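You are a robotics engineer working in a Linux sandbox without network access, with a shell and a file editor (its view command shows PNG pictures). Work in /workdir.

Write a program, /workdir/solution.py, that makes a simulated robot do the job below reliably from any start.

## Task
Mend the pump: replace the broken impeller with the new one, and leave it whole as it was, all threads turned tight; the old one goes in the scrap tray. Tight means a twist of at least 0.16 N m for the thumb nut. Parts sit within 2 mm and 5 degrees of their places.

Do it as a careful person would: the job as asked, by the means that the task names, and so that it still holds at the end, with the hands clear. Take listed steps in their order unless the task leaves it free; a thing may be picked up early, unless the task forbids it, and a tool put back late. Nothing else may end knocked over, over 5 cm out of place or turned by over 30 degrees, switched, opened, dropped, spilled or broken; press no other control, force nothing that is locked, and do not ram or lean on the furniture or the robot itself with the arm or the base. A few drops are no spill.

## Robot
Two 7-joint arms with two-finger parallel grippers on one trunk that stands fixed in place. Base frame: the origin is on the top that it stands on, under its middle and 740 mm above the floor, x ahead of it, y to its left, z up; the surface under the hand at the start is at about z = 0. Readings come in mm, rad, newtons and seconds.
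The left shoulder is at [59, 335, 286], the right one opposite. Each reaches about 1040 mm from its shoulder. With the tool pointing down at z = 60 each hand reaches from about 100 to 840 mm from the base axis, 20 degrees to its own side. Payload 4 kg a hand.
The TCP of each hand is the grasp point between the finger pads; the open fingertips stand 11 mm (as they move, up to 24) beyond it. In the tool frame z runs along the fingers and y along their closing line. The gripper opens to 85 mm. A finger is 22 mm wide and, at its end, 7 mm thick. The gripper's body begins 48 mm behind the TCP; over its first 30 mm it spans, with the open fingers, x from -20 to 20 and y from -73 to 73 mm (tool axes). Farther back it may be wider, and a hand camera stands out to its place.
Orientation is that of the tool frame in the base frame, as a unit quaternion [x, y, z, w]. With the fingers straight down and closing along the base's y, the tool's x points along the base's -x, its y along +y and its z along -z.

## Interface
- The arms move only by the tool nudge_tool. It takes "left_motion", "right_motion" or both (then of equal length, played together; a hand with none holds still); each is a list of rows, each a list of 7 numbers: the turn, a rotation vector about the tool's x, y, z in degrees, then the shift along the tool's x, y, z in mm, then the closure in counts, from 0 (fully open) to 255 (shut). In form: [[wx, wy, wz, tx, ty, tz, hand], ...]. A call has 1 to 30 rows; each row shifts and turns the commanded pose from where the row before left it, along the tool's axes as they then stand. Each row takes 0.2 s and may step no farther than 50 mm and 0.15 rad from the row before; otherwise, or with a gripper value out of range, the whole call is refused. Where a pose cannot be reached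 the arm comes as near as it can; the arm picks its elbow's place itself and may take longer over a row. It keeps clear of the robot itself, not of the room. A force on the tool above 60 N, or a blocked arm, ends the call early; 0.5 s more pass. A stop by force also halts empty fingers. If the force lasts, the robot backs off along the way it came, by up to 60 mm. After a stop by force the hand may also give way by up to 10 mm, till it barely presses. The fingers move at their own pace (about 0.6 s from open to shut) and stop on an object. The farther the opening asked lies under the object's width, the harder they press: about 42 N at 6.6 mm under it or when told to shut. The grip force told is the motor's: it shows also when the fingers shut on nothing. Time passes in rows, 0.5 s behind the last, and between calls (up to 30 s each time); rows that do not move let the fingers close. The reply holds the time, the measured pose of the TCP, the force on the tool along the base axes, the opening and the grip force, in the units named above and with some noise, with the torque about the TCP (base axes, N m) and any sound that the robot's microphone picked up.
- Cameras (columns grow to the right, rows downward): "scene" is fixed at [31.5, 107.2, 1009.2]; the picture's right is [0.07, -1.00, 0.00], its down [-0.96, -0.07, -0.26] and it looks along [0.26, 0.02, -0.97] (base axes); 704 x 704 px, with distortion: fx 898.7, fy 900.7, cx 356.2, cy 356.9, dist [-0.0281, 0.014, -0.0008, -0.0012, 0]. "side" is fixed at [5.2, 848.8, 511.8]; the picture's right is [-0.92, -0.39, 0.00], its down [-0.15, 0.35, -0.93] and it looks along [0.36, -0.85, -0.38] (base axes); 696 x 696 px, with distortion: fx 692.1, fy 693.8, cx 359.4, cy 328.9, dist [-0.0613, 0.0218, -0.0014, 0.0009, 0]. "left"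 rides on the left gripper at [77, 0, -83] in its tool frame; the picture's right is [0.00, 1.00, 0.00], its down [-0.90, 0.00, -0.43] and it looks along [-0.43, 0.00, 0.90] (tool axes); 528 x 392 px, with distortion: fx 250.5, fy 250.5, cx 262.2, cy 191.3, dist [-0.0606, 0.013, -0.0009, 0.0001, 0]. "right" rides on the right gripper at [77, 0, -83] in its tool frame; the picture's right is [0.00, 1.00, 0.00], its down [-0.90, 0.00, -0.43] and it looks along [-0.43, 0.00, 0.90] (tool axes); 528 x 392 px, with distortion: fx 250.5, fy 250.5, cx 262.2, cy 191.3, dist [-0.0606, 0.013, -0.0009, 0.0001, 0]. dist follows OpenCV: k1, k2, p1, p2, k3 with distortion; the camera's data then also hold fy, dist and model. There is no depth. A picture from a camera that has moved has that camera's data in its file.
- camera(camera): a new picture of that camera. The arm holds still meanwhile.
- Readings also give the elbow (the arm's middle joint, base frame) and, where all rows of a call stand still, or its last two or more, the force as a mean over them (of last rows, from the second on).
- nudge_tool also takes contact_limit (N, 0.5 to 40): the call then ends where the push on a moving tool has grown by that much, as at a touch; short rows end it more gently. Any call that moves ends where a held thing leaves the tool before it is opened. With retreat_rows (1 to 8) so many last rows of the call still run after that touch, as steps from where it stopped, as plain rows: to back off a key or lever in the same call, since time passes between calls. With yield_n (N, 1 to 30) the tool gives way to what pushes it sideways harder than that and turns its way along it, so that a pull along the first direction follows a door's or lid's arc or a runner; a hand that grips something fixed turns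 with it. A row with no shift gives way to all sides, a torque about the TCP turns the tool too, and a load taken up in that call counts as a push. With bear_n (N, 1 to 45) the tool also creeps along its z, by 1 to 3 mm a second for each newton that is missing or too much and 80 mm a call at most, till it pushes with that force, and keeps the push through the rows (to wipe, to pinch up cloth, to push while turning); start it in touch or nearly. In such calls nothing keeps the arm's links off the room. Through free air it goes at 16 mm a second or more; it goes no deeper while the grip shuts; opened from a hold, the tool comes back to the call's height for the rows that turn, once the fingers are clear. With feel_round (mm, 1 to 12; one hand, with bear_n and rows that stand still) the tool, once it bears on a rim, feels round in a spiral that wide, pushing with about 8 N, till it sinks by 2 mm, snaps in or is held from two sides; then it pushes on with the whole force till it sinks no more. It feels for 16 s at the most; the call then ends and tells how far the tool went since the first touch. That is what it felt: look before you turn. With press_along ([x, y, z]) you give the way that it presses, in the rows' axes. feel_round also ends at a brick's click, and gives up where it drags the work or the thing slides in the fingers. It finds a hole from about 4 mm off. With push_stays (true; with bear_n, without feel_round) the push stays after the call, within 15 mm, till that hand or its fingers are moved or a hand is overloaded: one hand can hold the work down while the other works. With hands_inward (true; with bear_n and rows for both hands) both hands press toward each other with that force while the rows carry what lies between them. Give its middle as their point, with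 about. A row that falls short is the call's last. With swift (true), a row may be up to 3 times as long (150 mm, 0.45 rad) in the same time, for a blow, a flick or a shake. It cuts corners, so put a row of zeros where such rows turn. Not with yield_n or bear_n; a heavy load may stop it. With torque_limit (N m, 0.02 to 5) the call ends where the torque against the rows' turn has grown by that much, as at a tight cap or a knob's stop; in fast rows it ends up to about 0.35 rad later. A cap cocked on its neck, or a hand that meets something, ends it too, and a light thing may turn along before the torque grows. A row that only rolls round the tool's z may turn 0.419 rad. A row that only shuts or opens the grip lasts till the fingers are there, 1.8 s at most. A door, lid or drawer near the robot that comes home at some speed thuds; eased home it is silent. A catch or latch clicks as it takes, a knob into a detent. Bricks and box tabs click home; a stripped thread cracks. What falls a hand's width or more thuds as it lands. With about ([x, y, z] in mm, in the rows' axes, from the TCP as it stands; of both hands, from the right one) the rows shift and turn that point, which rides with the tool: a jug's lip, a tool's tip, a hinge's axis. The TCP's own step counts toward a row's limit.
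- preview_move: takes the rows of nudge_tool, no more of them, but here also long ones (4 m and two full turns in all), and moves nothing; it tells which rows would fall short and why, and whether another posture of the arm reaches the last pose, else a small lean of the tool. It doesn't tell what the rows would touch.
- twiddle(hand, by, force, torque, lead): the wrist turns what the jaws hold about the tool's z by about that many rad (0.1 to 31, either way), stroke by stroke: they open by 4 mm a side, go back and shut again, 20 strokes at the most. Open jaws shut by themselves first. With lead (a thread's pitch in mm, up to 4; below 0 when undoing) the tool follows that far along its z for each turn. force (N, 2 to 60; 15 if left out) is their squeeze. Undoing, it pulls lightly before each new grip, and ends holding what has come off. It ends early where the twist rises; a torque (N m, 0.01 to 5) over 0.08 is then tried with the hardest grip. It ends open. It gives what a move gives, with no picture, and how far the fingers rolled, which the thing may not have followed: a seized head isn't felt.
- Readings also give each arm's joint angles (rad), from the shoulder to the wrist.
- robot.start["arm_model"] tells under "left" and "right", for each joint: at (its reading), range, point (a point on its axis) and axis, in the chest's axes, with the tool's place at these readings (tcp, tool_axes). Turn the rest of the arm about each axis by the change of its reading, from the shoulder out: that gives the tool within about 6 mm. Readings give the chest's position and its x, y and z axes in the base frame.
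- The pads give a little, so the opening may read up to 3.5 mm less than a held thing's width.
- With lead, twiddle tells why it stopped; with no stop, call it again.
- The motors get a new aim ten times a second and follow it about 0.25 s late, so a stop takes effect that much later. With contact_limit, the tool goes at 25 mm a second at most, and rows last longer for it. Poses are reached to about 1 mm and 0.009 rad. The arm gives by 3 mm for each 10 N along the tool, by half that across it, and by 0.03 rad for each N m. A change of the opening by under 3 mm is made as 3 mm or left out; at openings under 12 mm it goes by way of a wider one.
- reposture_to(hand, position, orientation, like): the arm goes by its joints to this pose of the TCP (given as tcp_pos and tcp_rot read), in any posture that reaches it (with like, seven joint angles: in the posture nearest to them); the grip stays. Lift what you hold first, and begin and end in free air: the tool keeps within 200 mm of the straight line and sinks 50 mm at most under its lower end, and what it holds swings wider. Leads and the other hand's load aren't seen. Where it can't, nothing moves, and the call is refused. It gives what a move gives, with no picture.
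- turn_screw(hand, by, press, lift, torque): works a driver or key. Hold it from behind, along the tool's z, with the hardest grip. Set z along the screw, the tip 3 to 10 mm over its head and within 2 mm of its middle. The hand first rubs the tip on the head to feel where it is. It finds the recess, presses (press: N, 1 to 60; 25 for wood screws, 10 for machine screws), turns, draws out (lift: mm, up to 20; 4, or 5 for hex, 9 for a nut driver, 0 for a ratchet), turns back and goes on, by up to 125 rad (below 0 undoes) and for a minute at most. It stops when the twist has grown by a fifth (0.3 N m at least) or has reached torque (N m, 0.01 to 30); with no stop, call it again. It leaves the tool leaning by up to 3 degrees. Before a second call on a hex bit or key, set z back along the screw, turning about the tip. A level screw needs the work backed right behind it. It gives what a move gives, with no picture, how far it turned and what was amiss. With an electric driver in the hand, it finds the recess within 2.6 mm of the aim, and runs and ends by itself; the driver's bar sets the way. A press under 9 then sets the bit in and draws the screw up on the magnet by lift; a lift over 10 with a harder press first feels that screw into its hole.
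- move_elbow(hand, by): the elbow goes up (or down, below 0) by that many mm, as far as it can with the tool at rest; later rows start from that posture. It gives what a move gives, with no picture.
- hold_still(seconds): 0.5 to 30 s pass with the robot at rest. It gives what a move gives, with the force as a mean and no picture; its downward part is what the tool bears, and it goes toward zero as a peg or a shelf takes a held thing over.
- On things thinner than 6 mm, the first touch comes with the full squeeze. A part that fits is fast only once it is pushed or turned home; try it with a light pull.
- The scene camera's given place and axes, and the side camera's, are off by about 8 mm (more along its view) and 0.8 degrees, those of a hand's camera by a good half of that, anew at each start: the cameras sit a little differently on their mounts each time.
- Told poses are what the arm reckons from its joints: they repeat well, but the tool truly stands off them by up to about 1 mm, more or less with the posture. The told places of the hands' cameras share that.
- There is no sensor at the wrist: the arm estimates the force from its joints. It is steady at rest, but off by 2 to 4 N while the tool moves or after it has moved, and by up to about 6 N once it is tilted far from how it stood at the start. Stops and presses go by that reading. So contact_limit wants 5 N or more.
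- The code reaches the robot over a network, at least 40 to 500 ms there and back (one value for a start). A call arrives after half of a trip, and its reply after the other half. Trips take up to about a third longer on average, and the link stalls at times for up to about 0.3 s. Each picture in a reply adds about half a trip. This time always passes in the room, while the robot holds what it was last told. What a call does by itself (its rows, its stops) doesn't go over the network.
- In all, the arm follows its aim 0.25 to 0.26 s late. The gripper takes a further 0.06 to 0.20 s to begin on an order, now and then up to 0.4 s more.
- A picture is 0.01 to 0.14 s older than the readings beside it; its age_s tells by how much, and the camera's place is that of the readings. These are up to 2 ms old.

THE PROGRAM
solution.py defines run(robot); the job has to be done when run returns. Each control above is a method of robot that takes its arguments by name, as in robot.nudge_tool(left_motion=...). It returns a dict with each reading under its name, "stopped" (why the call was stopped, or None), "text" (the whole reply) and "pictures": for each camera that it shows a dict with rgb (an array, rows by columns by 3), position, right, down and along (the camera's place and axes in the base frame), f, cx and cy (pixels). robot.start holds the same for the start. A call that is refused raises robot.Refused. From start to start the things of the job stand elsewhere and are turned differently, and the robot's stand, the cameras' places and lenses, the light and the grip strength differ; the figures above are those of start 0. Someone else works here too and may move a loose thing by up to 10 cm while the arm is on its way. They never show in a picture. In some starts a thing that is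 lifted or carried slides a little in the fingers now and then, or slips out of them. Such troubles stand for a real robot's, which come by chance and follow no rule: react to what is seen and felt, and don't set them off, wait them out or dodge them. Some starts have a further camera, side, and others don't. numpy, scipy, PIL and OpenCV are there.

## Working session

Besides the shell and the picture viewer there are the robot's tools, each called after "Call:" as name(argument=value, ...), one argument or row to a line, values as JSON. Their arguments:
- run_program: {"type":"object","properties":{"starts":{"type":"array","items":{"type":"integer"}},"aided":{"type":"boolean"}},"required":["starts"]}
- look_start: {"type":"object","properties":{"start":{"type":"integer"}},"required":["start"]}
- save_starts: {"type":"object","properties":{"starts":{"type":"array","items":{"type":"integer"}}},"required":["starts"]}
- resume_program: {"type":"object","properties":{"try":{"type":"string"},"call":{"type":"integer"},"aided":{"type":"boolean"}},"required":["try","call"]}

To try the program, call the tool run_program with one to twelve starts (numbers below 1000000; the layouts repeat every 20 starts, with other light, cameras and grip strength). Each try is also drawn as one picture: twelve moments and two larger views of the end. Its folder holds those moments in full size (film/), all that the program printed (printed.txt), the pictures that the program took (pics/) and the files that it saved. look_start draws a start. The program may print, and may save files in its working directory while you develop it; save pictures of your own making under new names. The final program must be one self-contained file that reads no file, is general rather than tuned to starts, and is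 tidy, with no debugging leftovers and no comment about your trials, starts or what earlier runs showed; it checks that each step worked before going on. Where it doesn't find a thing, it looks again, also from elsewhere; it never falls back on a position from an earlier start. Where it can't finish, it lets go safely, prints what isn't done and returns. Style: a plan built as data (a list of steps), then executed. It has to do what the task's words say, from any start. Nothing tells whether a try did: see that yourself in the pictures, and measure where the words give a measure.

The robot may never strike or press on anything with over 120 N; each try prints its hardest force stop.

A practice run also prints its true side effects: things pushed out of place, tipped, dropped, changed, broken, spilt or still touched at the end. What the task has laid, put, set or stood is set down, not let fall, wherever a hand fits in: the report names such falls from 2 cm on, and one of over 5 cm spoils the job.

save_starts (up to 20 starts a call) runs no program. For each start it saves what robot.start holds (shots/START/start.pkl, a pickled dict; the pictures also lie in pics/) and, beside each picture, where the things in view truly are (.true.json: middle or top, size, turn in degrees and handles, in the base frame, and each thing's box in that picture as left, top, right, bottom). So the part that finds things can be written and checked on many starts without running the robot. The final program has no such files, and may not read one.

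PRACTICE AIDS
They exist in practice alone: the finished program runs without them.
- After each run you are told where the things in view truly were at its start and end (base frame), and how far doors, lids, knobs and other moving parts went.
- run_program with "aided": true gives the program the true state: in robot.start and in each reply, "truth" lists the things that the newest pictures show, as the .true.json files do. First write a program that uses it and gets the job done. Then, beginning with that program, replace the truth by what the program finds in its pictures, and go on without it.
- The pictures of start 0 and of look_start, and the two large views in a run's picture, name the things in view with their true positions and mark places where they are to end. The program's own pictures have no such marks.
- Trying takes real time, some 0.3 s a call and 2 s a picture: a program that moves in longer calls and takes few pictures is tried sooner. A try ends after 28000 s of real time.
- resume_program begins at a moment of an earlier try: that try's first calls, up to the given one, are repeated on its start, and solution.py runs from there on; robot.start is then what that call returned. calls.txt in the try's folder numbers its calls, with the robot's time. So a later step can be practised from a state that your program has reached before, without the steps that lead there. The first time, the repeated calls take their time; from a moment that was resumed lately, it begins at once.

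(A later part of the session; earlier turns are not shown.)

```bash
cd /workdir; sed -n 300,560p src/h_hands.py; cat src/i_plan.py; cat stage.py
```

```text
        raise Trouble(f'the hand has no room to turn {nut.name}')

    def nut_grasp(self, nut, end):
        """The stance round a nut on its stud, at one end of the hand's range."""
        return self.grasps(nut, self.seat_of(nut), [self.stroke_range(nut)[end]])[0]

    def reach_for_nut(self, nut, end):
        self.reach_for(nut, lambda: self.nut_grasp(nut, end))

    def centre_on(self, nut):
        """Follow a nut with the open fingers: many strokes make the pump creep."""
        if not self.sight_pump(self.look()):
            raise Trouble('the pump has moved')
        self.arm.settle(self.grasps(nut, self.seat_of(nut), [self.arm.stance[3]])[0])

    def run_nut(self, nut, turns):
        """Turn a nut on by so many turns (below 0: off), or till it is firm. Ends holding it."""
        arm = self.arm
        low, high = self.stroke_range(nut)
        strokes = int(abs(360 * turns) / (high - low)) + 1
        angle = 360 * turns / strokes
        for stroke in range(1, strokes + 1):
            arm.shut()
            if abs(arm.width - nut.grip.width) > nut.grip.leeway:
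                raise Trouble(f'the fingers have not got {nut.name}')
            before = arm.stance[3]
            press = 1.2 if turns > 0 and self.turns[nut] < 1 else 0
            arm.roll(angle, PITCH, press, torque_limit=FIRM if turns > 0 else 2 * FIRM)
            self.turns[nut] += (before - arm.stance[3]) / 360
            if arm.stopped and turns < 0:
                raise Trouble(f'{nut.name} does not turn')
            if arm.stopped or stroke == strokes:
                return
            arm.open(nut.grip.opening)
            arm.roll(-angle, press=-press)
            if stroke % 7 == 0:
                self.centre_on(nut)

    def unscrew(self, nut):
        if nut in self.loose:
            return self.take_off(nut)
        self.reach_for_nut(nut, end=0)
        self.run_nut(nut, -max(self.turns[nut] + 0.4, 1))
        self.turns[nut] = 0
        self.take_hold(nut, nut.grip)
        self.lift()
        self.set_down(self.free_place())

    def screw_on(self, nut):
        if nut in self.loose:
            self.turns[nut] = 0
            self.fetch(nut)
            turn = self.stroke_range(nut)[1] - self.holding_at(self.seat_of(nut))[3]
            self.guide_in(nut, self.seat_of(nut).pos[2], turn)
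            self.held = None
        else:
            self.reach_for_nut(nut, end=1)
        self.run_nut(nut, max(THREAD_TURNS - 0.25 - self.turns[nut], 0.1))
        self.arm.open(nut.grip.opening)
        height = self.above_seat(nut, self.look(), heights=(0, 3, 6))
        if height is None:
            self.check_seat(nut)
        elif height > 3:
            self.turns[nut] = max(0, THREAD_TURNS - height / PITCH)
            raise Trouble(f'{nut.name} has not run down')

    def tighten(self, nut):
        """Turn a nut till the wrist feels it snug, then on with the hardest grip till it is firm."""
        self.reach_for_nut(nut, end=1)
        low, high = self.stroke_range(nut)
        span = min(high - low, 85)
        for _ in range(int(1300 / span)):
            snug = self.arm.twiddle(span, SNUG)
            self.arm.move(self.nut_grasp(nut, end=1))
            if snug:
                self.run_nut(nut, 0.3)
                self.turns[nut] = THREAD_TURNS
                return self.arm.open(nut.grip.opening)
        raise Trouble(f'{nut.name} does not get tight')

    # ------------------------------------------------------------ shifting the pump

    def make_room(self):
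        """If the hand has too little room on a nut, slide the pump as short a way as will give it more."""
        room, board = self.room(less=[self.pump]), self.pump(BOARD.pieces[0])
        for shift in np.array(sorted(product(range(-70, 71, 10), repeat=2), key=np.linalg.norm)):
            if shift.any() and room.floor_gap(np.r_[board, board + (*shift, 0)]) < 3:
                continue
            if all(len(self.free_yaws(nut, room, 5, shift + creep)) > 20 for nut in NUTS for creep in CREEP):
                return self.slide_pump(self.pump.xy + shift)

    def put_back(self):
        self.slide_pump(self.home.xy)

    def sliding_grasp(self, xy):
        """A grasp of the clamp ring, between the nuts, that has room both here and with the pump at xy."""
        here = self.grasps(CLAMP_RING, self.seat_of(CLAMP_RING), self.pump.yaw + np.arange(0, 360, 60))
        there, room = here + np.r_[xy - self.pump.xy, 0, 0, 0], self.room(less=[self.pump])
        merit = sum(self.rate(stances, CLAMP_RING.grip.opening, room) for stances in (here, there))
        return here[merit.argmax()] if np.isfinite(merit).any() else None

    def slide_pump(self, xy):
        arm = self.arm
        if np.linalg.norm(xy - self.pump.xy) < 8:
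            return
        if not self.reach_for(CLAMP_RING, lambda: self.sliding_grasp(xy)):
            raise Trouble('the hand cannot get at the pump')
        arm.shut()
        start = arm.stance
        arm.move(start + np.r_[xy - self.pump.xy, 0, 0, 0], contact_limit=20)
        self.pump = self.pump.nudged((*(arm.stance - start)[:2], 0))
        arm.open(CLAMP_RING.grip.opening)
        if not self.sight_pump(self.look()) or np.linalg.norm(xy - self.pump.xy) > 8:
            raise Trouble('the pump has not followed the hand')

    # ------------------------------------------------------------ ending

    def check_scrap(self, part):
        self.sight_tray(self.look_down(self.tray.xy))
        self.sight(part, self.look())
        if not self.in_tray(part):
            self.scrap(part)

    def stand_clear(self):
        self.travel(LOOKOUTS[2])

    # ------------------------------------------------------------ after trouble

    def recover(self, part=None):
        """Get the hands free, and the part of the step that failed into its seat or onto its foot."""
        self.free_hands()
        if part in self.loose:
            self.stand_up(part)

    def free_hands(self):
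        """Put down what is held, or note where it was lost; leave the right hand at work, open and lifted."""
        arm, part = self.arm, self.held
        if part and not arm.gripping:
            self.loose[part] = upright(self.pose_of(part), self.ground(self.pose_of(part).xy))
            self.held = None
        if arm.closure == SHUT and not self.held:
            arm.open(min(max(arm.width + 8, 30), 85))
        if abs(arm.stance[4]) > 45:
            arm.move(np.r_[arm.stance[:4], 0])
            arm.swing([*MEETING, 120 * arm.outward, 0])
        if self.held:
            self.lift()
            pose = self.free_place()
            self.travel(self.holding_at(pose) + UP * 45)
            arm.lower(self.holding_at(pose) - UP * 5, climb=3)
            self.loose[part] = self.pose_of(part)
            self.let_go()
        arm.move(arm.stance + UP * max(0, CARRY + 25 - arm.stance[2]), climb=8)
        if arm is self.left:
            arm.swing(arm.rest)
            self.arm = self.right
        self.right.swing([*MEETING, -90, 0])

    def give_up(self):
        """Put down right here whatever the hand still holds."""
        if self.held and self.arm.gripping:
            self.arm.lower(self.arm.stance - UP * self.arm.stance[2], climb=4)
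            self.let_go()
        self.free_hands()

    def stand_up(self, part):
        """Find a part and handle it till it stands upright where the hand can get at it, or in its place."""
        for _ in range(4):
            before = self.loose[part]
            pose = self.loose[part] = self.locate(part)
            if is_upright(pose):
                if abs(pose.pos[2] - self.ground(pose.xy)) < 2.5 and self.ground(pose.xy) < BOARD_TOP:
                    yaw = before.yaw + 45 * (part is OLD_IMPELLER)      # try other vanes than the last time
                    self.loose[part] = part.shape.least_turned(upright(pose, self.ground(pose.xy)), yaw)
                    if part is OLD_IMPELLER and self.in_tray(part) or self.best_grasp(part) is not None:
                        return
                elif self.sight_pump(self.look()) and self.in_seat(part, pose):
                    del self.loose[part]
                    return
            self.gather(part)
            if self.grip is part.foot_grip and abs(self.hold.axes[1, 2]) < 0.11:
                self.hand_over()
            self.free_hands()
        raise Trouble(f'the {part.name} does not come to stand')

    def in_seat(self, part, pose):
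        seat = self.seat_of(part)
        turned = part.shape.period and abs(wrap(pose.yaw - seat.yaw, part.shape.period))
        return np.linalg.norm(pose.pos - seat.pos) < 3 and turned < 2.5

    def gather(self, part):
        """Take a part as it lies: properly, or anyhow if there is no room for that or it has just failed."""
        arm, pose = self.arm, self.loose[part]
        others = [solid for other in PARTS if other is not part for solid in other.shape.solids(self.pose_of(other))]
        room = self.room(less=[pose, self.pump], more=BARE_PUMP.solids(self.pump) + others)
        kinds = (rough_grasps, proper_grasps) if self.misses % 2 else (proper_grasps, rough_grasps)
        for grasps, margin in zip((*kinds, rough_grasps), (-3, -3, -16)):      # last, feeling its way among things
            grip, stances, merit = grasps(part, pose)
            stances = arm.unwound(stances)
            merit += self.rate(stances, grip.opening, room, margin)
            if np.isfinite(merit).any():
                break
        else:
            raise Trouble(f'the hand cannot get at the {part.name}')
        grasp = stances[merit.argmax()]
        above = grasp + UP * (part.shape.span(pose)[1] + fingertip(grip.width) + 10 - grasp[2])
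        arm.open(grip.opening)
        self.travel(above + UP * 30)
        arm.settle(above)
        arm.lower(grasp)
        self.misses += 1
        arm.shut()
        if grasps is rough_grasps:
            grip.width = arm.width
        self.take_hold(part, grip)
        self.lift()
        self.misses = 0

    def hand_over(self):
        """Pass a part that the right hand has by its foot over to the left hand."""
        part, left, right = self.held, self.left, self.right
        side, _, along = self.hold.axes[:, 2]
        slant = np.degrees(np.arctan2(side, along))
        yaw, lean = (MEETING_YAW - 180, slant - 90) if slant > -30 else (MEETING_YAW - 360, slant + 90)
        right.swing([*MEETING, yaw, 0])
        self.check_hold(self.look())
        right.move(np.r_[MEETING, yaw, lean])
        pose = self.pose_of(part)
        axis = pose.axes[:, 2]
        tips = max(part.grip.tips, part.foot_grip.tips + 2)
        grasp = np.r_[pose([0, 0, tips + fingertip(part.grip.width)]),
                      np.degrees([np.arctan2(axis[1], axis[0]) + np.pi, np.arccos(axis[2])])]
        ready, near = (grasp + gap * np.r_[axis, 0, 0] for gap in (70, 22))
        left.open(min(part.grip.width + 14, 85))
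        try:
            left.move(np.r_[ready[:3] + 60 * axis, 230, 0], ready)
            left.settle(near)
            left.move(grasp, contact_limit=8)
            left.shut()
        except Trouble:
            left.open(part.grip.opening)
            left.draw_back()
            raise
        right.open(self.grip.opening)
        self.arm, self.grip, self.hold = left, part.grip, left.tool.inverse() * pose
        right.draw_back()


# ---------------------------------------------------------------- the plan

PLAN = [
    ('move the arms to where they work', Job.get_ready),
    ('find the pump, the tray and the new impeller', Job.survey),
    ('make room round the pump', Job.make_room),
    *[(f'unscrew {nut.name}', Job.unscrew, nut) for nut in NUTS],
    *[(f'take off the {part.name}', Job.take_off, part) for part in STACK],
    ('put the broken impeller in the scrap tray', Job.scrap, OLD_IMPELLER),
    *[(f'put on the {part.name}', Job.put_on, part) for part in [NEW_IMPELLER, *reversed(STACK)]],
    *[(f'screw on {nut.name}', Job.screw_on, nut) for nut in reversed(NUTS)],
    *[(f'tighten {nut.name}', Job.tighten, nut) for nut in NUTS],
    *[(f'tighten {nut.name} once more', Job.tighten, nut) for nut in NUTS],
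    ('slide the pump back to where it stood', Job.put_back),
    *[(f'see that {nut.name} sits in its place', Job.check_seat, nut) for nut in NUTS],
    ('see that the broken impeller is in the tray', Job.check_scrap, OLD_IMPELLER),
    ('take the hand away', Job.stand_clear),
]


def attempt(robot, words, action, *things):
    try:
        action(*things)
    except (Trouble, robot.Refused) as trouble:
        print(f'Could not {words}: {trouble}')
        return False
    return True


def carry_out(job, words, action, *things):
    """Try a step a few times, getting the hand free after each failure."""
    for _ in range(4):
        if attempt(job.robot, words, action, job, *things):
            return True
        any(attempt(job.robot, 'put things right', job.recover, *things) for _ in range(3))
        if (job.held or job.arm is job.left) and not attempt(job.robot, 'free the hands', job.free_hands):
            break
    return False


def run(robot):
    job = Job(robot)
    for number, step in enumerate(PLAN):
        if not carry_out(job, *step):
            attempt(robot, 'let go', job.give_up)
            print('Not done:', '; '.join(words for words, *_ in PLAN[number:]))
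            return
    print('The pump is mended.')

# ---- staging of extreme layouts (dev only)
_CASES = {(364, -69): ('tray', (175, -185)), (355, 46): ('tray', (135, -200)), (324, -104): ('tray', (155, -165)),
          (227, -105, -99): ('pump', (195, -160)), (227, -100, -63): ('pump', (200, -165)), (202, -82): ('pump', (180, -150)),
          (367, -189): ('pump', (382, -189)), (274, -107): (None, None),
          (238, -91): ('nut', (476, -76)), (187, -25): ('nut', (474, -45)), (171, -6): ('nut', (455, -190)), (309, -58): ('nut', (478, 10))}
def _carry(j, a, b, opening):
    arm = j.arm; arm.open(opening); j.travel(a + UP * 60); arm.settle(a + UP * 25); arm.lower(a); arm.shut()
    arm.move(a + UP * 10, climb=3); hi = 215
    arm.move(np.r_[a[:2], hi, a[3:]], np.r_[b[:2], hi, b[3:]], b + UP * 25, climb=8); arm.lower(b - UP * 1); arm.open(opening); arm.move(np.r_[b[:2], hi, b[3:]], climb=6)
def _stage_tray(j, xy):
    best = None; room = j.room(less=[j.tray])
    for side, flip, lean, turn in product((0, 180), (0, 180), (25, -25, 30, -30), range(0, 360, 10)):
        off = rot('z', j.tray.yaw + side) @ [0, 45.5, 11]; yaw = j.tray.yaw + flip
        a = np.r_[np.r_[j.tray.xy, 0] + off - fingertip(4) * attitude(yaw, lean)[:, 2], yaw, lean]
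        b = np.r_[np.r_[xy, 0] + rot('z', turn) @ off - fingertip(4) * attitude(yaw + turn, lean)[:, 2], yaw + turn, lean]
        s = j.arm.unwound([a, b]); m = j.rate(s, 22, room, 6).sum()
        if best is None or m > best[0]: best = m, s
    _log(f'STAGE tray {best}'); assert np.isfinite(best[0]); _carry(j, *best[1], 22)
def _stage_nut(j, xy):
    nut = NUTS[0]; pose = j.loose[nut]; j.sight(nut, j.look()); pose = j.loose[nut]
    s = j.grasps(nut, pose, np.arange(0, 360, 15), 30); a = s[j.rate(s, 33, j.room(less=[pose])).argmax()]
    b = j.grasps(nut, Pose([*xy, 0]), [-8], 30)[0]
    _carry(j, a, b, 33); j.loose[nut] = Pose([xy[0] - 50, xy[1], 0]); _log('STAGED nut')
_Job2 = Job
def Job(robot):
    global PLAN, _J
    j = _Job2(robot); p = [t for t in robot.start['truth'] if 'motor' in t['name']][0]
    kind, xy = min(_CASES.items(), key=lambda c: np.abs(np.subtract(c[0], [*p['centre'][:2], p['yaw']][:len(c[0])])).sum())[1]
    print('case', kind, xy)
    if kind == 'nut':
        PLAN = PLAN[:4] + [('stage', _stage_nut, xy), ('recover', _Job.recover, NUTS[0])] + [s for s in PLAN if s[0] == 'screw on thumb nut 1']
    elif kind:
        j.get_ready(); j.survey(); _log('STAGE')
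        if kind == 'tray':
            _stage_tray(j, np.array(xy)); PLAN = [s for s in PLAN if not s[0].startswith(('screw on', 'see that thumb', 'put on the h', 'put on the c'))]
        else: j.slide_pump(np.array(xy))
        j.arm.swing([*MEETING, -90, 0]); k = _Job(robot); k.left, k.right, k.arm = j.left, j.right, j.right; _J = j = k; PLAN = PLAN[1:]
    return j
_after(_Job, 'slide_pump', lambda j, r, xy: f'  SLID to {xy} pump={j.pump.pos} yaw={j.pump.yaw:.1f} {_true(BOARD, j.pump)} {_nuts()}')
```

```bash
cd /workdir; for n in 3 4; do echo == $n; cat runs/067_start$n/printed.txt | head -30; wc -l runs/067_start$n/trace.txt; done; grep -n -i -B12 -A6 "have not got\|TROUBLE" runs/067_start3/trace.txt | cut -c1-220 | head -80; cat by.py | head -30
```

```text
== 3
case None None
811 Could not put on the new impeller: the fingers have not got the new impeller
The pump is mended.
robot 1627 s, real 1210 s, cpu 33, calls 771, pictures 147
282 runs/067_start3/trace.txt
== 4
case pump (180, -150)
692 Could not take off the clamp ring: the clamp ring sticks on the pump
937 Could not put on the new impeller: the hand cannot get at the new impeller
1025 Could not put on the new impeller: the hand cannot get at the new impeller
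1116 Could not put on the new impeller: the hand cannot get at the new impeller
1206 Could not put on the new impeller: the hand cannot get at the new impeller
Not done: put on the new impeller; put on the lock cap; put on the coin trap; put on the housing; put on the clamp ring; screw on 
robot 1247 s, real 923 s, cpu 52, calls 659, pictures 149
254 runs/067_start4/trace.txt
127-  775.4 #355        lift fit s=1.00 n=211 z=2.6 up=[0.4 0.9]
128-  775.4 #355        lift fit s=0.88 n=196 z=14.4 up=[-0.2  0.4]
129-  775.4 #355      lifted=False
130-  778.9 #357      sight_tray scrap tray s=0.85 n=131 at=[227.   67.5   0. ] d=[0.  2.5 0. ] err=[0.  1.5] dyaw=-0 z=0 tilt=0
131-  782.2 #359      check_hold z=69.1 hold=[ 0.2  0.  28.2] s=0.87 err=[0.4 0.1] dyaw=0 z=70 tilt=1
132-  789.1 #362      lower short=4.9 off=[ 0.2 -0.1] F=[-2.5  1.3  0.7]
133-  789.1 #363      check_hold z=3.9 hold=[ 0.2  0.  28.2] s=0.74 err=[ 0.3 -1.1] dyaw=-0 z=4 tilt=1
134-  793.2 #367      sight broken impeller s=0.72 n=79 at=[227.2  65.5   4. ] d=[-0.1  0.6  0. ] err=[ 0.2 -0.5] dyaw=-0 z=4 tilt=0
135-  793.2 #367  == put on the new impeller
136-  798.6 #369      sight new impeller s=0.92 n=122 at=[ 424.6 -210.9    0. ] d=[0.1 0.4 0. ] err=[0.6 0.1] dyaw=0 z=0 tilt=0
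137-  802.4 #372      sight new impeller s=0.87 n=156 at=[ 424.4 -210.6    0. ] d=[-0.2  0.4  0. ] err=[0.4 0.4] dyaw=0 z=0 tilt=0
138-  806.2 #376      settle off=[-0.7  0.1  1.  -0.3 -0. ]
139:  810.6 #378  ** TROUBLE the fingers have not got the new impeller [take_hold < new < pick < fetch < put_on]
140-  810.6 #378  == put things right
141-  824.2 #382      SWING right by free_hands
142-  844.1 #389    ANYWAY new impeller place=[ 424.4 -210.6    1.1] s=0.97 n=361 at=[ 426.  -210.4    0. ] tilt=0 yaw=70 low=-0.1 TRUE [([426.0, -210.0, 8.0], 0)]
143-  844.1 #389  == put on the new impeller
144-  859.1 #392      sight new impeller s=0.95 n=127 at=[ 426.  -210.4   -0. ] d=[ 0. -0. -0.] err=[-0.  -0.4] dyaw=-0 z=0 tilt=0
145-  862.9 #395      sight new impeller s=0.81 n=144 at=[ 426.1 -210.3   -0. ] d=[0.1 0.1 0. ] err=[ 0.1 -0.3] dyaw=-1 z=0 tilt=0
import pickle,glob,numpy as np,sys,re,os
own=('pump motor','new impeller','coin trap','pump housing','clamp ring','lock cap','thumb nut','broken impeller','scrap tray')
n=0
for d in sorted(glob.glob('runs/0[3-6]*')):
    if not os.path.exists(d+'/meta.pkl'): continue
    try: M=pickle.load(open(d+'/meta.pkl','rb'))
    except Exception as e: continue
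    if len(M)<60 or not any(m['truth'] for m in M): continue
    n+=1
    steps=[(int(re.search(r'#(\d+)',l).group(1)),l.split('== ')[1].strip()) for l in open(d+'/trace.txt') if '== ' in l]
    last={}; out=[]
    for m in M:
        names=[t['name'] for t in m['truth']]
        for t in m['truth']:
            if t['name'] in own or 'centre' not in t or names.count(t['name'])>1: continue
            p=np.array(t['centre'][:2],float)
            if t['name'] in last and np.linalg.norm(p-last[t['name']][0])>2.5 and np.linalg.norm(p-last[t['name']][0])<45:
                a=last[t['name']][1]
                out.append(f"{t['name']} {np.linalg.norm(p-last[t['name']][0]):.0f}mm #{a}-{m['n']} {[s for k,s in steps if k<=m['n']][-1]}")
            last[t['name']]=(p,m['n'])
    if out: print(d[5:],out[:4])
print(n)
```

```bash
cd /workdir; cat dev.py | cut -c1-260; cat key.sh sh.sh rs.sh mk.sh
```

```text
# ======================= development tracing =======================
import pickle, sys, time, traceback, os
np.set_printoptions(precision=1, suppress=True, linewidth=200)
class _Spy:
    def __init__(s, robot): s.r = robot; s.start = robot.start; s.Refused = robot.Refused; s.last = robot.start; s.truth = robot.start.get('truth') or []; s.n = 0; s.pics = 0; s.clock = robot.start['clock']
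    def __getattr__(s, name):
        def call(**k):
            o = _inject(s, name, k) or getattr(s.r, name)(**k); s.n += 1; s.clock = o.get('clock', s.clock)
            if name == 'camera': s.truth = o.get('truth') or []; s.pics += 1
            else:
                s.last = o
                heard = [l for l in o['text'].split('\n') if l.startswith('heard')]
                heard += [l[:170] for l in o['text'].split('\n') if 'out of reach' in l or 'short by' in l]
                if name == 'twiddle' or heard or (o['stopped'] and 'changed by as much' not in o['stopped']):
                    _log(f"  !{name} {heard or ''} {o['stopped']} rolled={o.get('fingers rolled')} p={np.array(o[_J.arm.side + '_tcp_pos'])} w={o[_J.arm.side + '_grip_width']} q={np.array(o[_J.arm.side + '_joint angles'])}")
            return o
        return call
INJECT = 0; _CARRIES = [0]; _NATURAL = (142, 145, 152)
def _inject(s, name, k):
    j = _J
    if not (INJECT and name == 'nudge_tool' and j.held and 'right_motion' in k and len(k) == 1 and sys._getframe(4).f_code.co_name == 'travel' and len(k['right_motion']) > 8): return
    _CARRIES[0] += 1
    if _CARRIES[0] not in INJECT: return
    rows = k['right_motion']; n = np.random.randint(0, len(rows) - 4); wide = round((85 - min(j.arm.width + 14, 85)) * 3)
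    s.r.nudge_tool(right_motion=rows[:n] + [r[:6] + [wide] for r in rows[n:n + 2]] + [[0] * 6 + [wide]] * 2)
    o = s.r.nudge_tool(right_motion=[[0, 0, 0, 0, 0, 0, SHUT]]); _log(f'DROP {j.held.name} at {np.array(o["right_tcp_pos"])}'); print('DROP', j.held.name)
    return o
_F = None; _S = None; _J = None; _META = []
def _log(t): _F.write(f'{_S.clock:7.1f} #{_S.n:<4d} {t}\n'); _F.flush()
_NAMES = {id(BOARD): 'pump motor', id(NUT): 'thumb nut', id(CAP): 'lock cap', id(TRAP): 'coin trap', id(HOUSING): 'pump housing', id(RING): 'clamp ring', id(IMPELLER): 'new impeller', id(BROKEN_IMPELLER): 'broken impeller', id(TRAY): 'scrap tray'}
def _true(shape, pose):
    c = []
    for t in _S.truth:
        if t['name'] == _NAMES.get(id(shape)) and 'centre' in t:
            off = {id(HOUSING): 16.2, id(RING): 0}.get(id(shape), 0)
            p = np.array(t['centre'][:2], float) - rot('z', t['yaw'])[:2, 0] * off
            if shape is RING: p = p + rot('z', t['yaw'])[:2, 0] * 11.6
            c.append((np.linalg.norm(p - pose.xy), f"err={pose.xy - p} dyaw={wrap(pose.yaw - t['yaw'], shape.period or 360):.0f} z={t['foot_top_z'][0]:.0f} tilt={t['tilt']:.0f}"))
    return min(c)[1] if c else ''
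_fit = fit
def fit(shapes, pose, views, *a, **k):
    f = _fit(shapes, pose, views, *a, **k); who = sys._getframe(1).f_code.co_name
    if who in ('sight_pump', 'take_hold', 'roll_back'):
        _log(f"    {who} {_NAMES[id(shapes[0])]} s={f.support:.2f} n={f.count} at={f.pose.pos} yaw={f.pose.yaw:.1f} d={f.pose.pos - pose.pos} {_true(shapes[0], f.pose)}")
    if who == 'housing_lifted': _log(f'    housing_lifted s={f.support:.2f} n={f.count}')
    if who == '<genexpr>': _LAST.append(f)
    if who in ('<listcomp>', 'pump_lifted') and shapes[0] is BOARD and len(a) > 1 and a[1] == (8, 4, 2): _log(f'      lift fit s={f.support:.2f} n={f.count} z={f.pose.pos[2]:.1f} up={f.pose.axes[:2, 2] * 57}')
    return f
_LAST = []
_settle_on = settle_on
def settle_on(shape, pose, view, window):
    f = _settle_on(shape, pose, view, window); who = sys._getframe(1).f_code.co_name
    if who.startswith(('sight', 'check_spout')):
        _log(f"    {who} {_NAMES[id(shape)]} " + (f"s={f.support:.2f} n={f.count} at={f.pose.pos} d={f.pose.pos - pose.pos} {_true(shape, f.pose)}" if f else f'NONE {_true(shape, pose)}'))
    return f
def _after(cls, name, say):
    old = getattr(cls, name)
    def new(self, *a, **k):
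        _LAST.clear(); r = old(self, *a, **k); t = say(self, r, *a, **k)
        if t: _log(t)
        return r
    setattr(cls, name, new)
def _look(j, v):
    _META.append(dict(n=_S.n, pos=j.arm.tool.pos, axes=j.arm.tool.axes, width=j.arm.width, truth=_S.truth, lens=j.lens.errors.copy(), mat=j.mat, who=sys._getframe(2).f_code.co_name,
                      held=j.held and j.held.name, hold=j.held and (j.hold.pos, j.hold.axes), pump=j.pump and (j.pump.pos, j.pump.yaw)))
_after(Eyes, 'look', _look)
_after(Eyes, 'seek', lambda j, r, name, shape, *a, **k: f'  SEEK {name} -> {r.pos} {_true(shape, r)}')
_after(Eyes, 'calibrate', lambda j, r, *a: f'  lens {j.lens.errors.round(2).tolist()} {_true(BOARD, j.pump)}')
_after(Job, 'check_hold', lambda j, r, v: f"    check_hold z={r:.1f} hold={j.hold.pos} s={max(_LAST, key=lambda f: f.count).support:.2f} {_true(j.held.shape, j.pose_of(j.held))}")
_after(Job, 'take_hold', lambda j, r, p, g: f"  HOLD {p.name} hold={j.hold.pos} w={j.arm.width} ff={_S.last['right_finger_force']} stance={j.arm.stance} q={np.array(_S.last['right_joint angles'])}")
_after(Eyes, 'pump_lifted', lambda j, r, p, v: f"    lifted={r}")
_after(Eyes, 'above_seat', lambda j, r, p, v, heights=0: f"    above_seat {p.name} {r and round(r, 1)} s={max(_LAST, key=lambda f: f.count).support if _LAST else 0:.2f} {_true(p.shape, j.seat_of(p))}")
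_after(Arm, 'roll', lambda a, r, ang, *x, **k: f"      roll {ang:.0f} {a.stance} F={np.array(_S.last['right_contact_force'])} T={_S.last['right_torque'][2]} q={np.array(_S.last['right_joint angles'])}" if VERBOSE and k.get('torque_limit') else None)
def _nuts():
    p = [t for t in _S.truth if 'motor' in t['name']]
    if not p: return ''
    p = p[0]; return f"pump {p['centre'][:2]} {p['yaw']} nuts " + str(sorted((int((np.degrees(np.arctan2(t['centre'][1] - p['centre'][1], t['centre'][0] - p['centre'][0])) - p['yaw']) % 360 // 120) + 1, (t['yaw'] - p['yaw']) % 360) for t in _S.truth if 'thumb'
_after(Job, 'reach_for_nut', lambda j, r, n, end: f'  RANGE {np.round(j.stroke_range(n))} {_nuts()}')
_after(Job, 'check_seat', lambda j, r, n, **k: f'  SEATED {_nuts()}' if n in NUTS else None)
_after(Arm, 'lower', lambda a, r, goal, *x, **k: f'    lower short={r:.1f} off={a.stance[:2] - goal[:2]} F={np.array(_S.last["right_contact_force"])}' if a.stopped else None)
_after(Arm, 'swing', lambda a, r, goal: f'    SWING {a.side} by {sys._getframe(2).f_code.co_name}')
_after(Arm, 'settle', lambda a, r, goal: f'    settle off={a.stance - goal}' if np.hypot(*(a.stance - goal)[:2]) > .35 else None)
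_fit_any_way = fit_any_way
def _tilt(p): return np.degrees(np.arccos(np.clip(p.axes[2, 2], -1, 1)))
def fit_any_way(shape, place, views, bed):
    f = _fit_any_way(shape, place, views, bed); _log(f"  ANYWAY {_NAMES[id(shape)]} place={place} s={f.support:.2f} n={f.count} at={f.pose.pos} tilt={_tilt(f.pose):.0f} yaw={f.pose.yaw:.0f} low={shape.span(f.pose)[0]:.1f} TRUE {[(t['centre'], t['tilt']) for t 
_likeliest_place = likeliest_place
def likeliest_place(*a):
    r = _likeliest_place(*a); _log(f'    vote {r[0]:.3f} {r[1]} views={len(a[1])}'); return r
_db = Arm.draw_back
def _draw_back(a):
    o = _S.last; _log(f"  HANDOVER {a.side} back: L {_J.left.stance} w={_J.left.width} q={np.array(o['left_joint angles'])} F={np.array(o['left_contact_force'])} R {_J.right.stance} q={np.array(o['right_joint angles'])} hold={_J.hold.pos}")
    if VERBOSE: _J.look()
    _db(a)
Arm.draw_back = _draw_back
VERBOSE = False
_attempt = attempt
def attempt(robot, words, action, *things):
    _log('== ' + words); j = _J
    pickle.dump(dict(lens=j.lens.errors, mat=j.mat, bare=np.packbits(j.bare), pump=j.pump and (j.pump.pos, j.pump.axes), tray=j.tray and (j.tray.pos, j.tray.axes), closure=j.arm.closure,
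                     loose={p.name: (q.pos, q.axes) for p, q in j.loose.items()}, turns={p.name: t for p, t in j.turns.items()}, words=words), open(f'state_{_S.n:04d}.pkl', 'wb'))
    try: action(*things)
    except (Trouble, robot.Refused) as trouble:
        _log(f'** TROUBLE {trouble} [{" < ".join(f.name for f in traceback.extract_tb(trouble.__traceback__)[:0:-1])}]'); print(f'{_S.clock:.0f} Could not {words}: {trouble}')
        return False
    return True
_Job = Job
RESUME = None; SHORT = False; THEN = ()
def Job(robot):
    global _J, PLAN
    _J = j = _Job(robot)
    if SHORT: PLAN = [s for s in PLAN if not s[0].startswith('tighten')]
    if RESUME:
        d = pickle.load(open(RESUME, 'rb')); parts = {p.name: p for p in NUTS + STACK + [OLD_IMPELLER, NEW_IMPELLER]}
        j.lens.adjust(d['lens']); j.mat = d['mat']; j.bare = np.unpackbits(d['bare'])[:j.bare.size].reshape(j.bare.shape) > 0; j.pump = Pose(*d['pump']); j.tray = Pose(*d['tray']); j.arm.closure = d['closure']
        j.loose = {parts[n]: Pose(*q) for n, q in d['loose'].items()}; j.turns = {parts[n]: t for n, t in d['turns'].items()}
        if d['words'] == 'put things right': PLAN = [('recover', _Job.recover, parts[RESUME_PART])] + [s for s in PLAN if s[0] in THEN]
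        else: PLAN = PLAN[[s[0] for s in PLAN].index(d['words']):]
    return j
_run = run
def print(*a, _p=print):
    _SAID.append(1)
    if len(_SAID) < 14 or str(a[0]).startswith(('robot', 'The', 'Not')): _p(' '.join(map(str, a))[:130])
_SAID = []
def run(robot):
    global _F, _S
    global INJECT
    if INJECT:
        np.random.seed(int(abs(robot.start['right_tcp_pos'][0]) * 1000) % 99991); INJECT = list(np.random.choice(np.arange(1, 26), INJECT, replace=False))
        if any(abs(robot.start['right_tcp_pos'][0] - x) < 0.3 and abs(robot.start['right_tcp_pos'][1] - y) < 0.3 for x, y in _NATURAL): INJECT = 0
    _F = open('trace.txt', 'w'); _S = _Spy(robot); t0 = time.time()
    try: _run(_S)
    except Exception: _log(traceback.format_exc()); raise
    finally:
        pickle.dump(_META, open('meta.pkl', 'wb')); print(f'robot {_S.clock:.0f} s, real {time.time() - t0:.0f} s, cpu {time.process_time():.0f}, calls {_S.n}, pictures {_S.pics}')
#!/bin/bash
./sh.sh $1 ${2:-0} 2000 230| grep -E "ANYWAY|TROUBLE|HOLD|lower short|HANDOVER|DROP" | sed -E 's/ place=\[[^]]*\]//; s/ q=\[.*//; s/ L \[.*//' | cut -c1-${4:-140} | head -${3:-14}
#!/bin/bash
# sh.sh RUN from-call n-lines [width]
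awk -v a=$2 '{n=substr($2,2)+0; if(n>=a) print}' runs/$1/trace.txt | sed -E 's/ +/ /g' | grep -v -E "None views|settle off|sight_pump|lift fit" | cut -d' ' -f3- | cut -c1-${4:-190} | head -$3
#!/bin/bash
# rs.sh RUN N PART "THEN steps"
./mk.sh dev "RESUME='/workdir/runs/$1/state_$(printf %04d $2).pkl'; RESUME_PART='$3'; THEN=[$4]"
echo call $(( $2 + $(awk -v a=$2 '/DROP/{n=substr($2,2)+0; if(n<a) c++} END{print c+0}' runs/$1/trace.txt) ))
#!/bin/bash
# mk.sh [dev] [extra line]
cd /workdir; cat src/[a-i]_*.py > solution.py
if [ "$1" = dev ]; then cat dev.py >> solution.py; [ -n "$2" ] && echo "$2" >> solution.py; fi
python -c "import ast;ast.parse(open('/workdir/solution.py').read())" && wc -l solution.py
```

```bash
cd /workdir; sed -n 143,156p runs/067_start3/trace.txt | cut -c1-220; python by.py | tail -12; ls runs/067_start3/pics | awk -F_ '$1>=370 && $1<=380'; echo; ./sh.sh 067_start4 0 400 200 | grep -E "==|TROUBLE|SLID|HOLD|ANYWAY|STAGE|SEEK" | cut -c1-200
```

```text
  844.1 #389  == put on the new impeller
  859.1 #392      sight new impeller s=0.95 n=127 at=[ 426.  -210.4   -0. ] d=[ 0. -0. -0.] err=[-0.  -0.4] dyaw=-0 z=0 tilt=0
  862.9 #395      sight new impeller s=0.81 n=144 at=[ 426.1 -210.3   -0. ] d=[0.1 0.1 0. ] err=[ 0.1 -0.3] dyaw=-1 z=0 tilt=0
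  869.1 #400      take_hold new impeller s=0.79 n=116 at=[ 426.4 -210.2    0. ] yaw=10.6 d=[0.3 0.1 0. ] err=[ 0.4 -0.2] dyaw=-0 z=0 tilt=0
  869.1 #400    HOLD new impeller hold=[ 1.1  0.  26.9] w=43.2 ff=33.1 stance=[ 420.5 -210.7   26.3    4.5   14.9] q=[ 0.5  0.6  0.1  2.3  0.3 -0.   2.6]
  879.0 #404      check_hold z=65.0 hold=[ 1.1  0.  26.9] s=0.87 err=[ 0.5 -0.5] dyaw=0 z=65 tilt=0
  885.9 #407      lower short=4.1 off=[-0.4 -0.1] F=[-2.7 -0.2 -0.9]
  885.9 #408      check_hold z=-0.9 hold=[ 1.1  0.  26.9] s=0.44 err=[ 0.4 -0.1] dyaw=6 z=0 tilt=0
  889.9 #412      sight new impeller s=0.93 n=139 at=[149.2 -10.5  -0. ] d=[-0.2 -0.5 -0. ] err=[ 0.2 -0.5] dyaw=1 z=0 tilt=0
  894.1 #414      sight new impeller s=0.98 n=118 at=[149.2 -10.5  -0. ] d=[-0.   0.1 -0. ] err=[ 0.2 -0.5] dyaw=1 z=0 tilt=0
  897.9 #417      sight new impeller s=0.93 n=159 at=[149.2 -10.2  -0. ] d=[0.1 0.3 0. ] err=[ 0.2 -0.2] dyaw=1 z=0 tilt=0
  905.8 #424      take_hold new impeller s=0.94 n=144 at=[148.6 -10.   -0. ] yaw=-115.6 d=[-0.6  0.1 -0. ] err=[-0.4 -1. ] dyaw=0 z=0 tilt=0
  905.8 #424    HOLD new impeller hold=[ 0.1  0.1 24.4] w=46.0 ff=32.8 stance=[ 148.4   -9.9   24.4 -145.4   -0. ] q=[ 1.5  0.6  0.3  2.2 -0.5  0.4 -0.2]
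  911.0 #427      check_hold z=152.1 hold=[ 0.1  0.1 24.4] s=0.93 err=[ 0.7 -0.6] dyaw=-0 z=152 tilt=0
031_start116 ['crown 5mm #93-101 coin trap', 'small tier 12mm #233-241 clamp ring']
038_start163 ['prize wheel leaflet 8mm #390-396 put on the new impeller']
051_start231 ['prize wheel leaflet 3mm #25-59 unscrew thumb nut 1']
058_start240 ['crown 3mm #300-307 put things right', 'crown 15mm #323-333 put things right']
058_start243 ['prize wheel leaflet 3mm #411-414 put on the new impeller', 'prize wheel leaflet 7mm #414-421 put on the new impeller']
48
374_right.json
374_right.png
376_right.json
376_right.png
378_right.json
378_right.png

#18 SEEK the tray -> [190.5 122.5 0. ] err=[-0.5 0.5] dyaw=-0 z=0 tilt=0
#18 SEEK the new impeller -> [ 362.2 -227.6 0. ] err=[ 1.2 -1.6] dyaw=-0 z=0 tilt=0
#18 STAGE
#34 SLID to [ 180 -150] pump=[ 181.2 -145.7 0. ] yaw=-119.0 err=[0.2 0.3] dyaw=-0 z=0 tilt=0 pump [181.0, -146.0] -119.0 nuts [(1, 0.0), (2, 0.0), (3, 0.0)]
#36 == find the pump, the tray and the new impeller
#50 SEEK the tray -> [190.7 122.6 0. ] err=[-0.3 0.6] dyaw=0 z=0 tilt=0
#50 SEEK the new impeller -> [ 362. -226.9 0. ] err=[ 1. -0.9] dyaw=-0 z=0 tilt=0
#50 == make room round the pump
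#64 SLID to [ 181.2 -125.9] pump=[ 181. -130.9 0. ] yaw=-117.3 err=[0. 0.1] dyaw=-0 z=0 tilt=0 pump [181.0, -131.0] -117.0 nuts [(1, 0.0), (2, 0.0), (3, 0.0)]
#64 == unscrew thumb nut 1
#122 HOLD thumb nut 1 hold=[ 0.2 -0.2 28.4] w=23.5 ff=38.0 stance=[ 208.7 -174.2 147.6 -9.5 0.3] q=[ 0.1 0.1 -0.7 2.4 0.1 0.7 2. ]
#134 == unscrew thumb nut 2
#195 HOLD thumb nut 2 hold=[ 0.4 -0.2 29. ] w=23.5 ff=37.8 stance=[204.8 -84.7 148.2 3.3 0.5] q=[ 0.3 0.3 -0.9 2.2 0.4 0.7 1.7]
#207 == unscrew thumb nut 3
#269 HOLD thumb nut 3 hold=[-0.3 0.1 29. ] w=23.1 ff=38.0 stance=[ 129.8 -132.2 148.2 14.4 0.1] q=[ 0. 0.3 -1.4 2.4 0.5 0.7 1.6]
#281 == take off the clamp ring
#297 HOLD clamp ring hold=[ 0.3 -0.1 26.2] w=40.5 ff=37.4 stance=[ 180.3 -129.9 135.4 -87.2 0.1] q=[ 0.4 0.2 -0.7 2.4 0.2 0.6 0.3]
#303 ** TROUBLE the clamp ring sticks on the pump [lift < pick < take_off]
#303 == put things right
#306 == take off the clamp ring
#320 HOLD clamp ring hold=[ 0.2 -0.4 26.8] w=40.5 ff=37.2 stance=[ 180.3 -129.5 136. -87.2 0.2] q=[ 0.7 0.1 -0.4 2.4 0.1 0.6 0.5]
#332 == take off the housing
#347 HOLD housing hold=[-0.1 -0.5 67.7] w=34.1 ff=38.1 stance=[ 181. -129.4 133.8 -87.1 0.1] q=[ 0.7 0.2 -0.4 2.4 0.1 0.6 0.5]
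#359 == take off the coin trap
#375 HOLD coin trap hold=[ 0.2 -0.5 40.6] w=57.2 ff=37.7 stance=[ 180.5 -130.2 106.7 -57.4 0.1] q=[ 0.7 0.2 -0.3 2.4 0.2 0.5 0.9]
#387 == take off the lock cap
#403 HOLD lock cap hold=[-0.2 -0.4 26.6] w=16.1 ff=37.6 stance=[ 180.2 -130.1 120.1 -86.7 -0. ] q=[ 0.5 0.2 -0.6 2.4 0.2 0.6 0.4]
#415 == put the broken impeller in the scrap tray
#428 HOLD broken impeller hold=[-1.4 -0.4 28. ] w=46.0 ff=37.2 stance=[ 180.8 -129.2 99. -86.9 0.1] q=[ 0.6 0.3 -0.5 2.4 0.3 0.5 0.3]
#442 == put on the new impeller
#454 HOLD new impeller hold=[ 0.4 -0.2 24.4] w=46.0 ff=38.1 stance=[ 360.8 -227.2 24.4 -109.2 0.1] q=[ 0.2 0.6 -0.2 2.3 0.3 0.3 0.6]
#477 HOLD new impeller hold=[ 0.8 -0.5 24. ] w=46.0 ff=37.3 stance=[ 310.3 -189.6 24. -109.1 -0.4] q=[ 0.4 0.6 -0.2 2.4 0.4 0.2 0.3]
#488 ** TROUBLE the hand cannot get at the new impeller [fetch < put_on]
#488 == put things right
#497 ANYWAY new impeller place=[ 310.5 -189.8 1.1] s=0.96 n=393 at=[ 310.4 -189.6 0.5] tilt=0 yaw=40 low=0.4 TRUE [([310.0, -189.0, 8.0], 0)]
#497 == put on the new impeller
#506 HOLD new impeller hold=[-0.1 -0.5 24.5] w=46.0 ff=37.8 stance=[ 310.2 -189.6 24.5 -109.5 0.3] q=[ 0.5 0.6 0. 2.4 -0. 0.2 0.8]
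#529 HOLD new impeller hold=[-0.6 -0.1 24.6] w=46.0 ff=37.2 stance=[ 310.5 -189.2 24.6 -109.4 0. ] q=[ 0.5 0.6 -0. 2.4 0. 0.2 0.7]
#540 ** TROUBLE the hand cannot get at the new impeller [fetch < put_on]
#540 == put things right
#549 ANYWAY new impeller place=[ 310.4 -189.9 1.1] s=0.95 n=387 at=[ 310.6 -189.9 0.5] tilt=0 yaw=41 low=0.4 TRUE [([310.0, -189.0, 8.0], 0)]
#549 == put on the new impeller
#561 HOLD new impeller hold=[-0.7 -0.4 24.4] w=46.0 ff=37.9 stance=[ 310.6 -189.6 24.4 -109.5 -0.1] q=[ 0.5 0.6 0. 2.4 -0. 0.2 0.8]
#584 HOLD new impeller hold=[ 0.3 -0.4 23.3] w=46.0 ff=37.6 stance=[ 309.8 -190.4 23.3 -109.5 -0.2] q=[ 0.5 0.6 -0. 2.4 0. 0.2 0.7]
#595 ** TROUBLE the hand cannot get at the new impeller [fetch < put_on]
#595 == put things right
#604 ANYWAY new impeller place=[ 310.4 -189.4 1.1] s=0.95 n=382 at=[ 310.7 -189.3 0.3] tilt=0 yaw=41 low=0.2 TRUE [([310.0, -189.0, 8.0], 0)]
#604 == put on the new impeller
#616 HOLD new impeller hold=[ 0.5 -0.6 23.9] w=46.0 ff=38.3 stance=[ 310.3 -189.7 23.9 -109.2 0.2] q=[ 0.5 0.6 0. 2.4 -0. 0.2 0.7]
#636 HOLD new impeller hold=[ 0.1 -0.5 23.9] w=46.0 ff=37.7 stance=[ 310.5 -190.3 23.9 -109.4 0.2] q=[ 0.5 0.6 -0. 2.4 0. 0.2 0.7]
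#647 ** TROUBLE the hand cannot get at the new impeller [fetch < put_on]
#647 == put things right
#656 ANYWAY new impeller place=[ 310.5 -189.8 1.1] s=0.95 n=385 at=[ 310.7 -190.1 0.3] tilt=0 yaw=41 low=0.1 TRUE [([311.0, -190.0, 8.0], 0)]
#656 == let go
```

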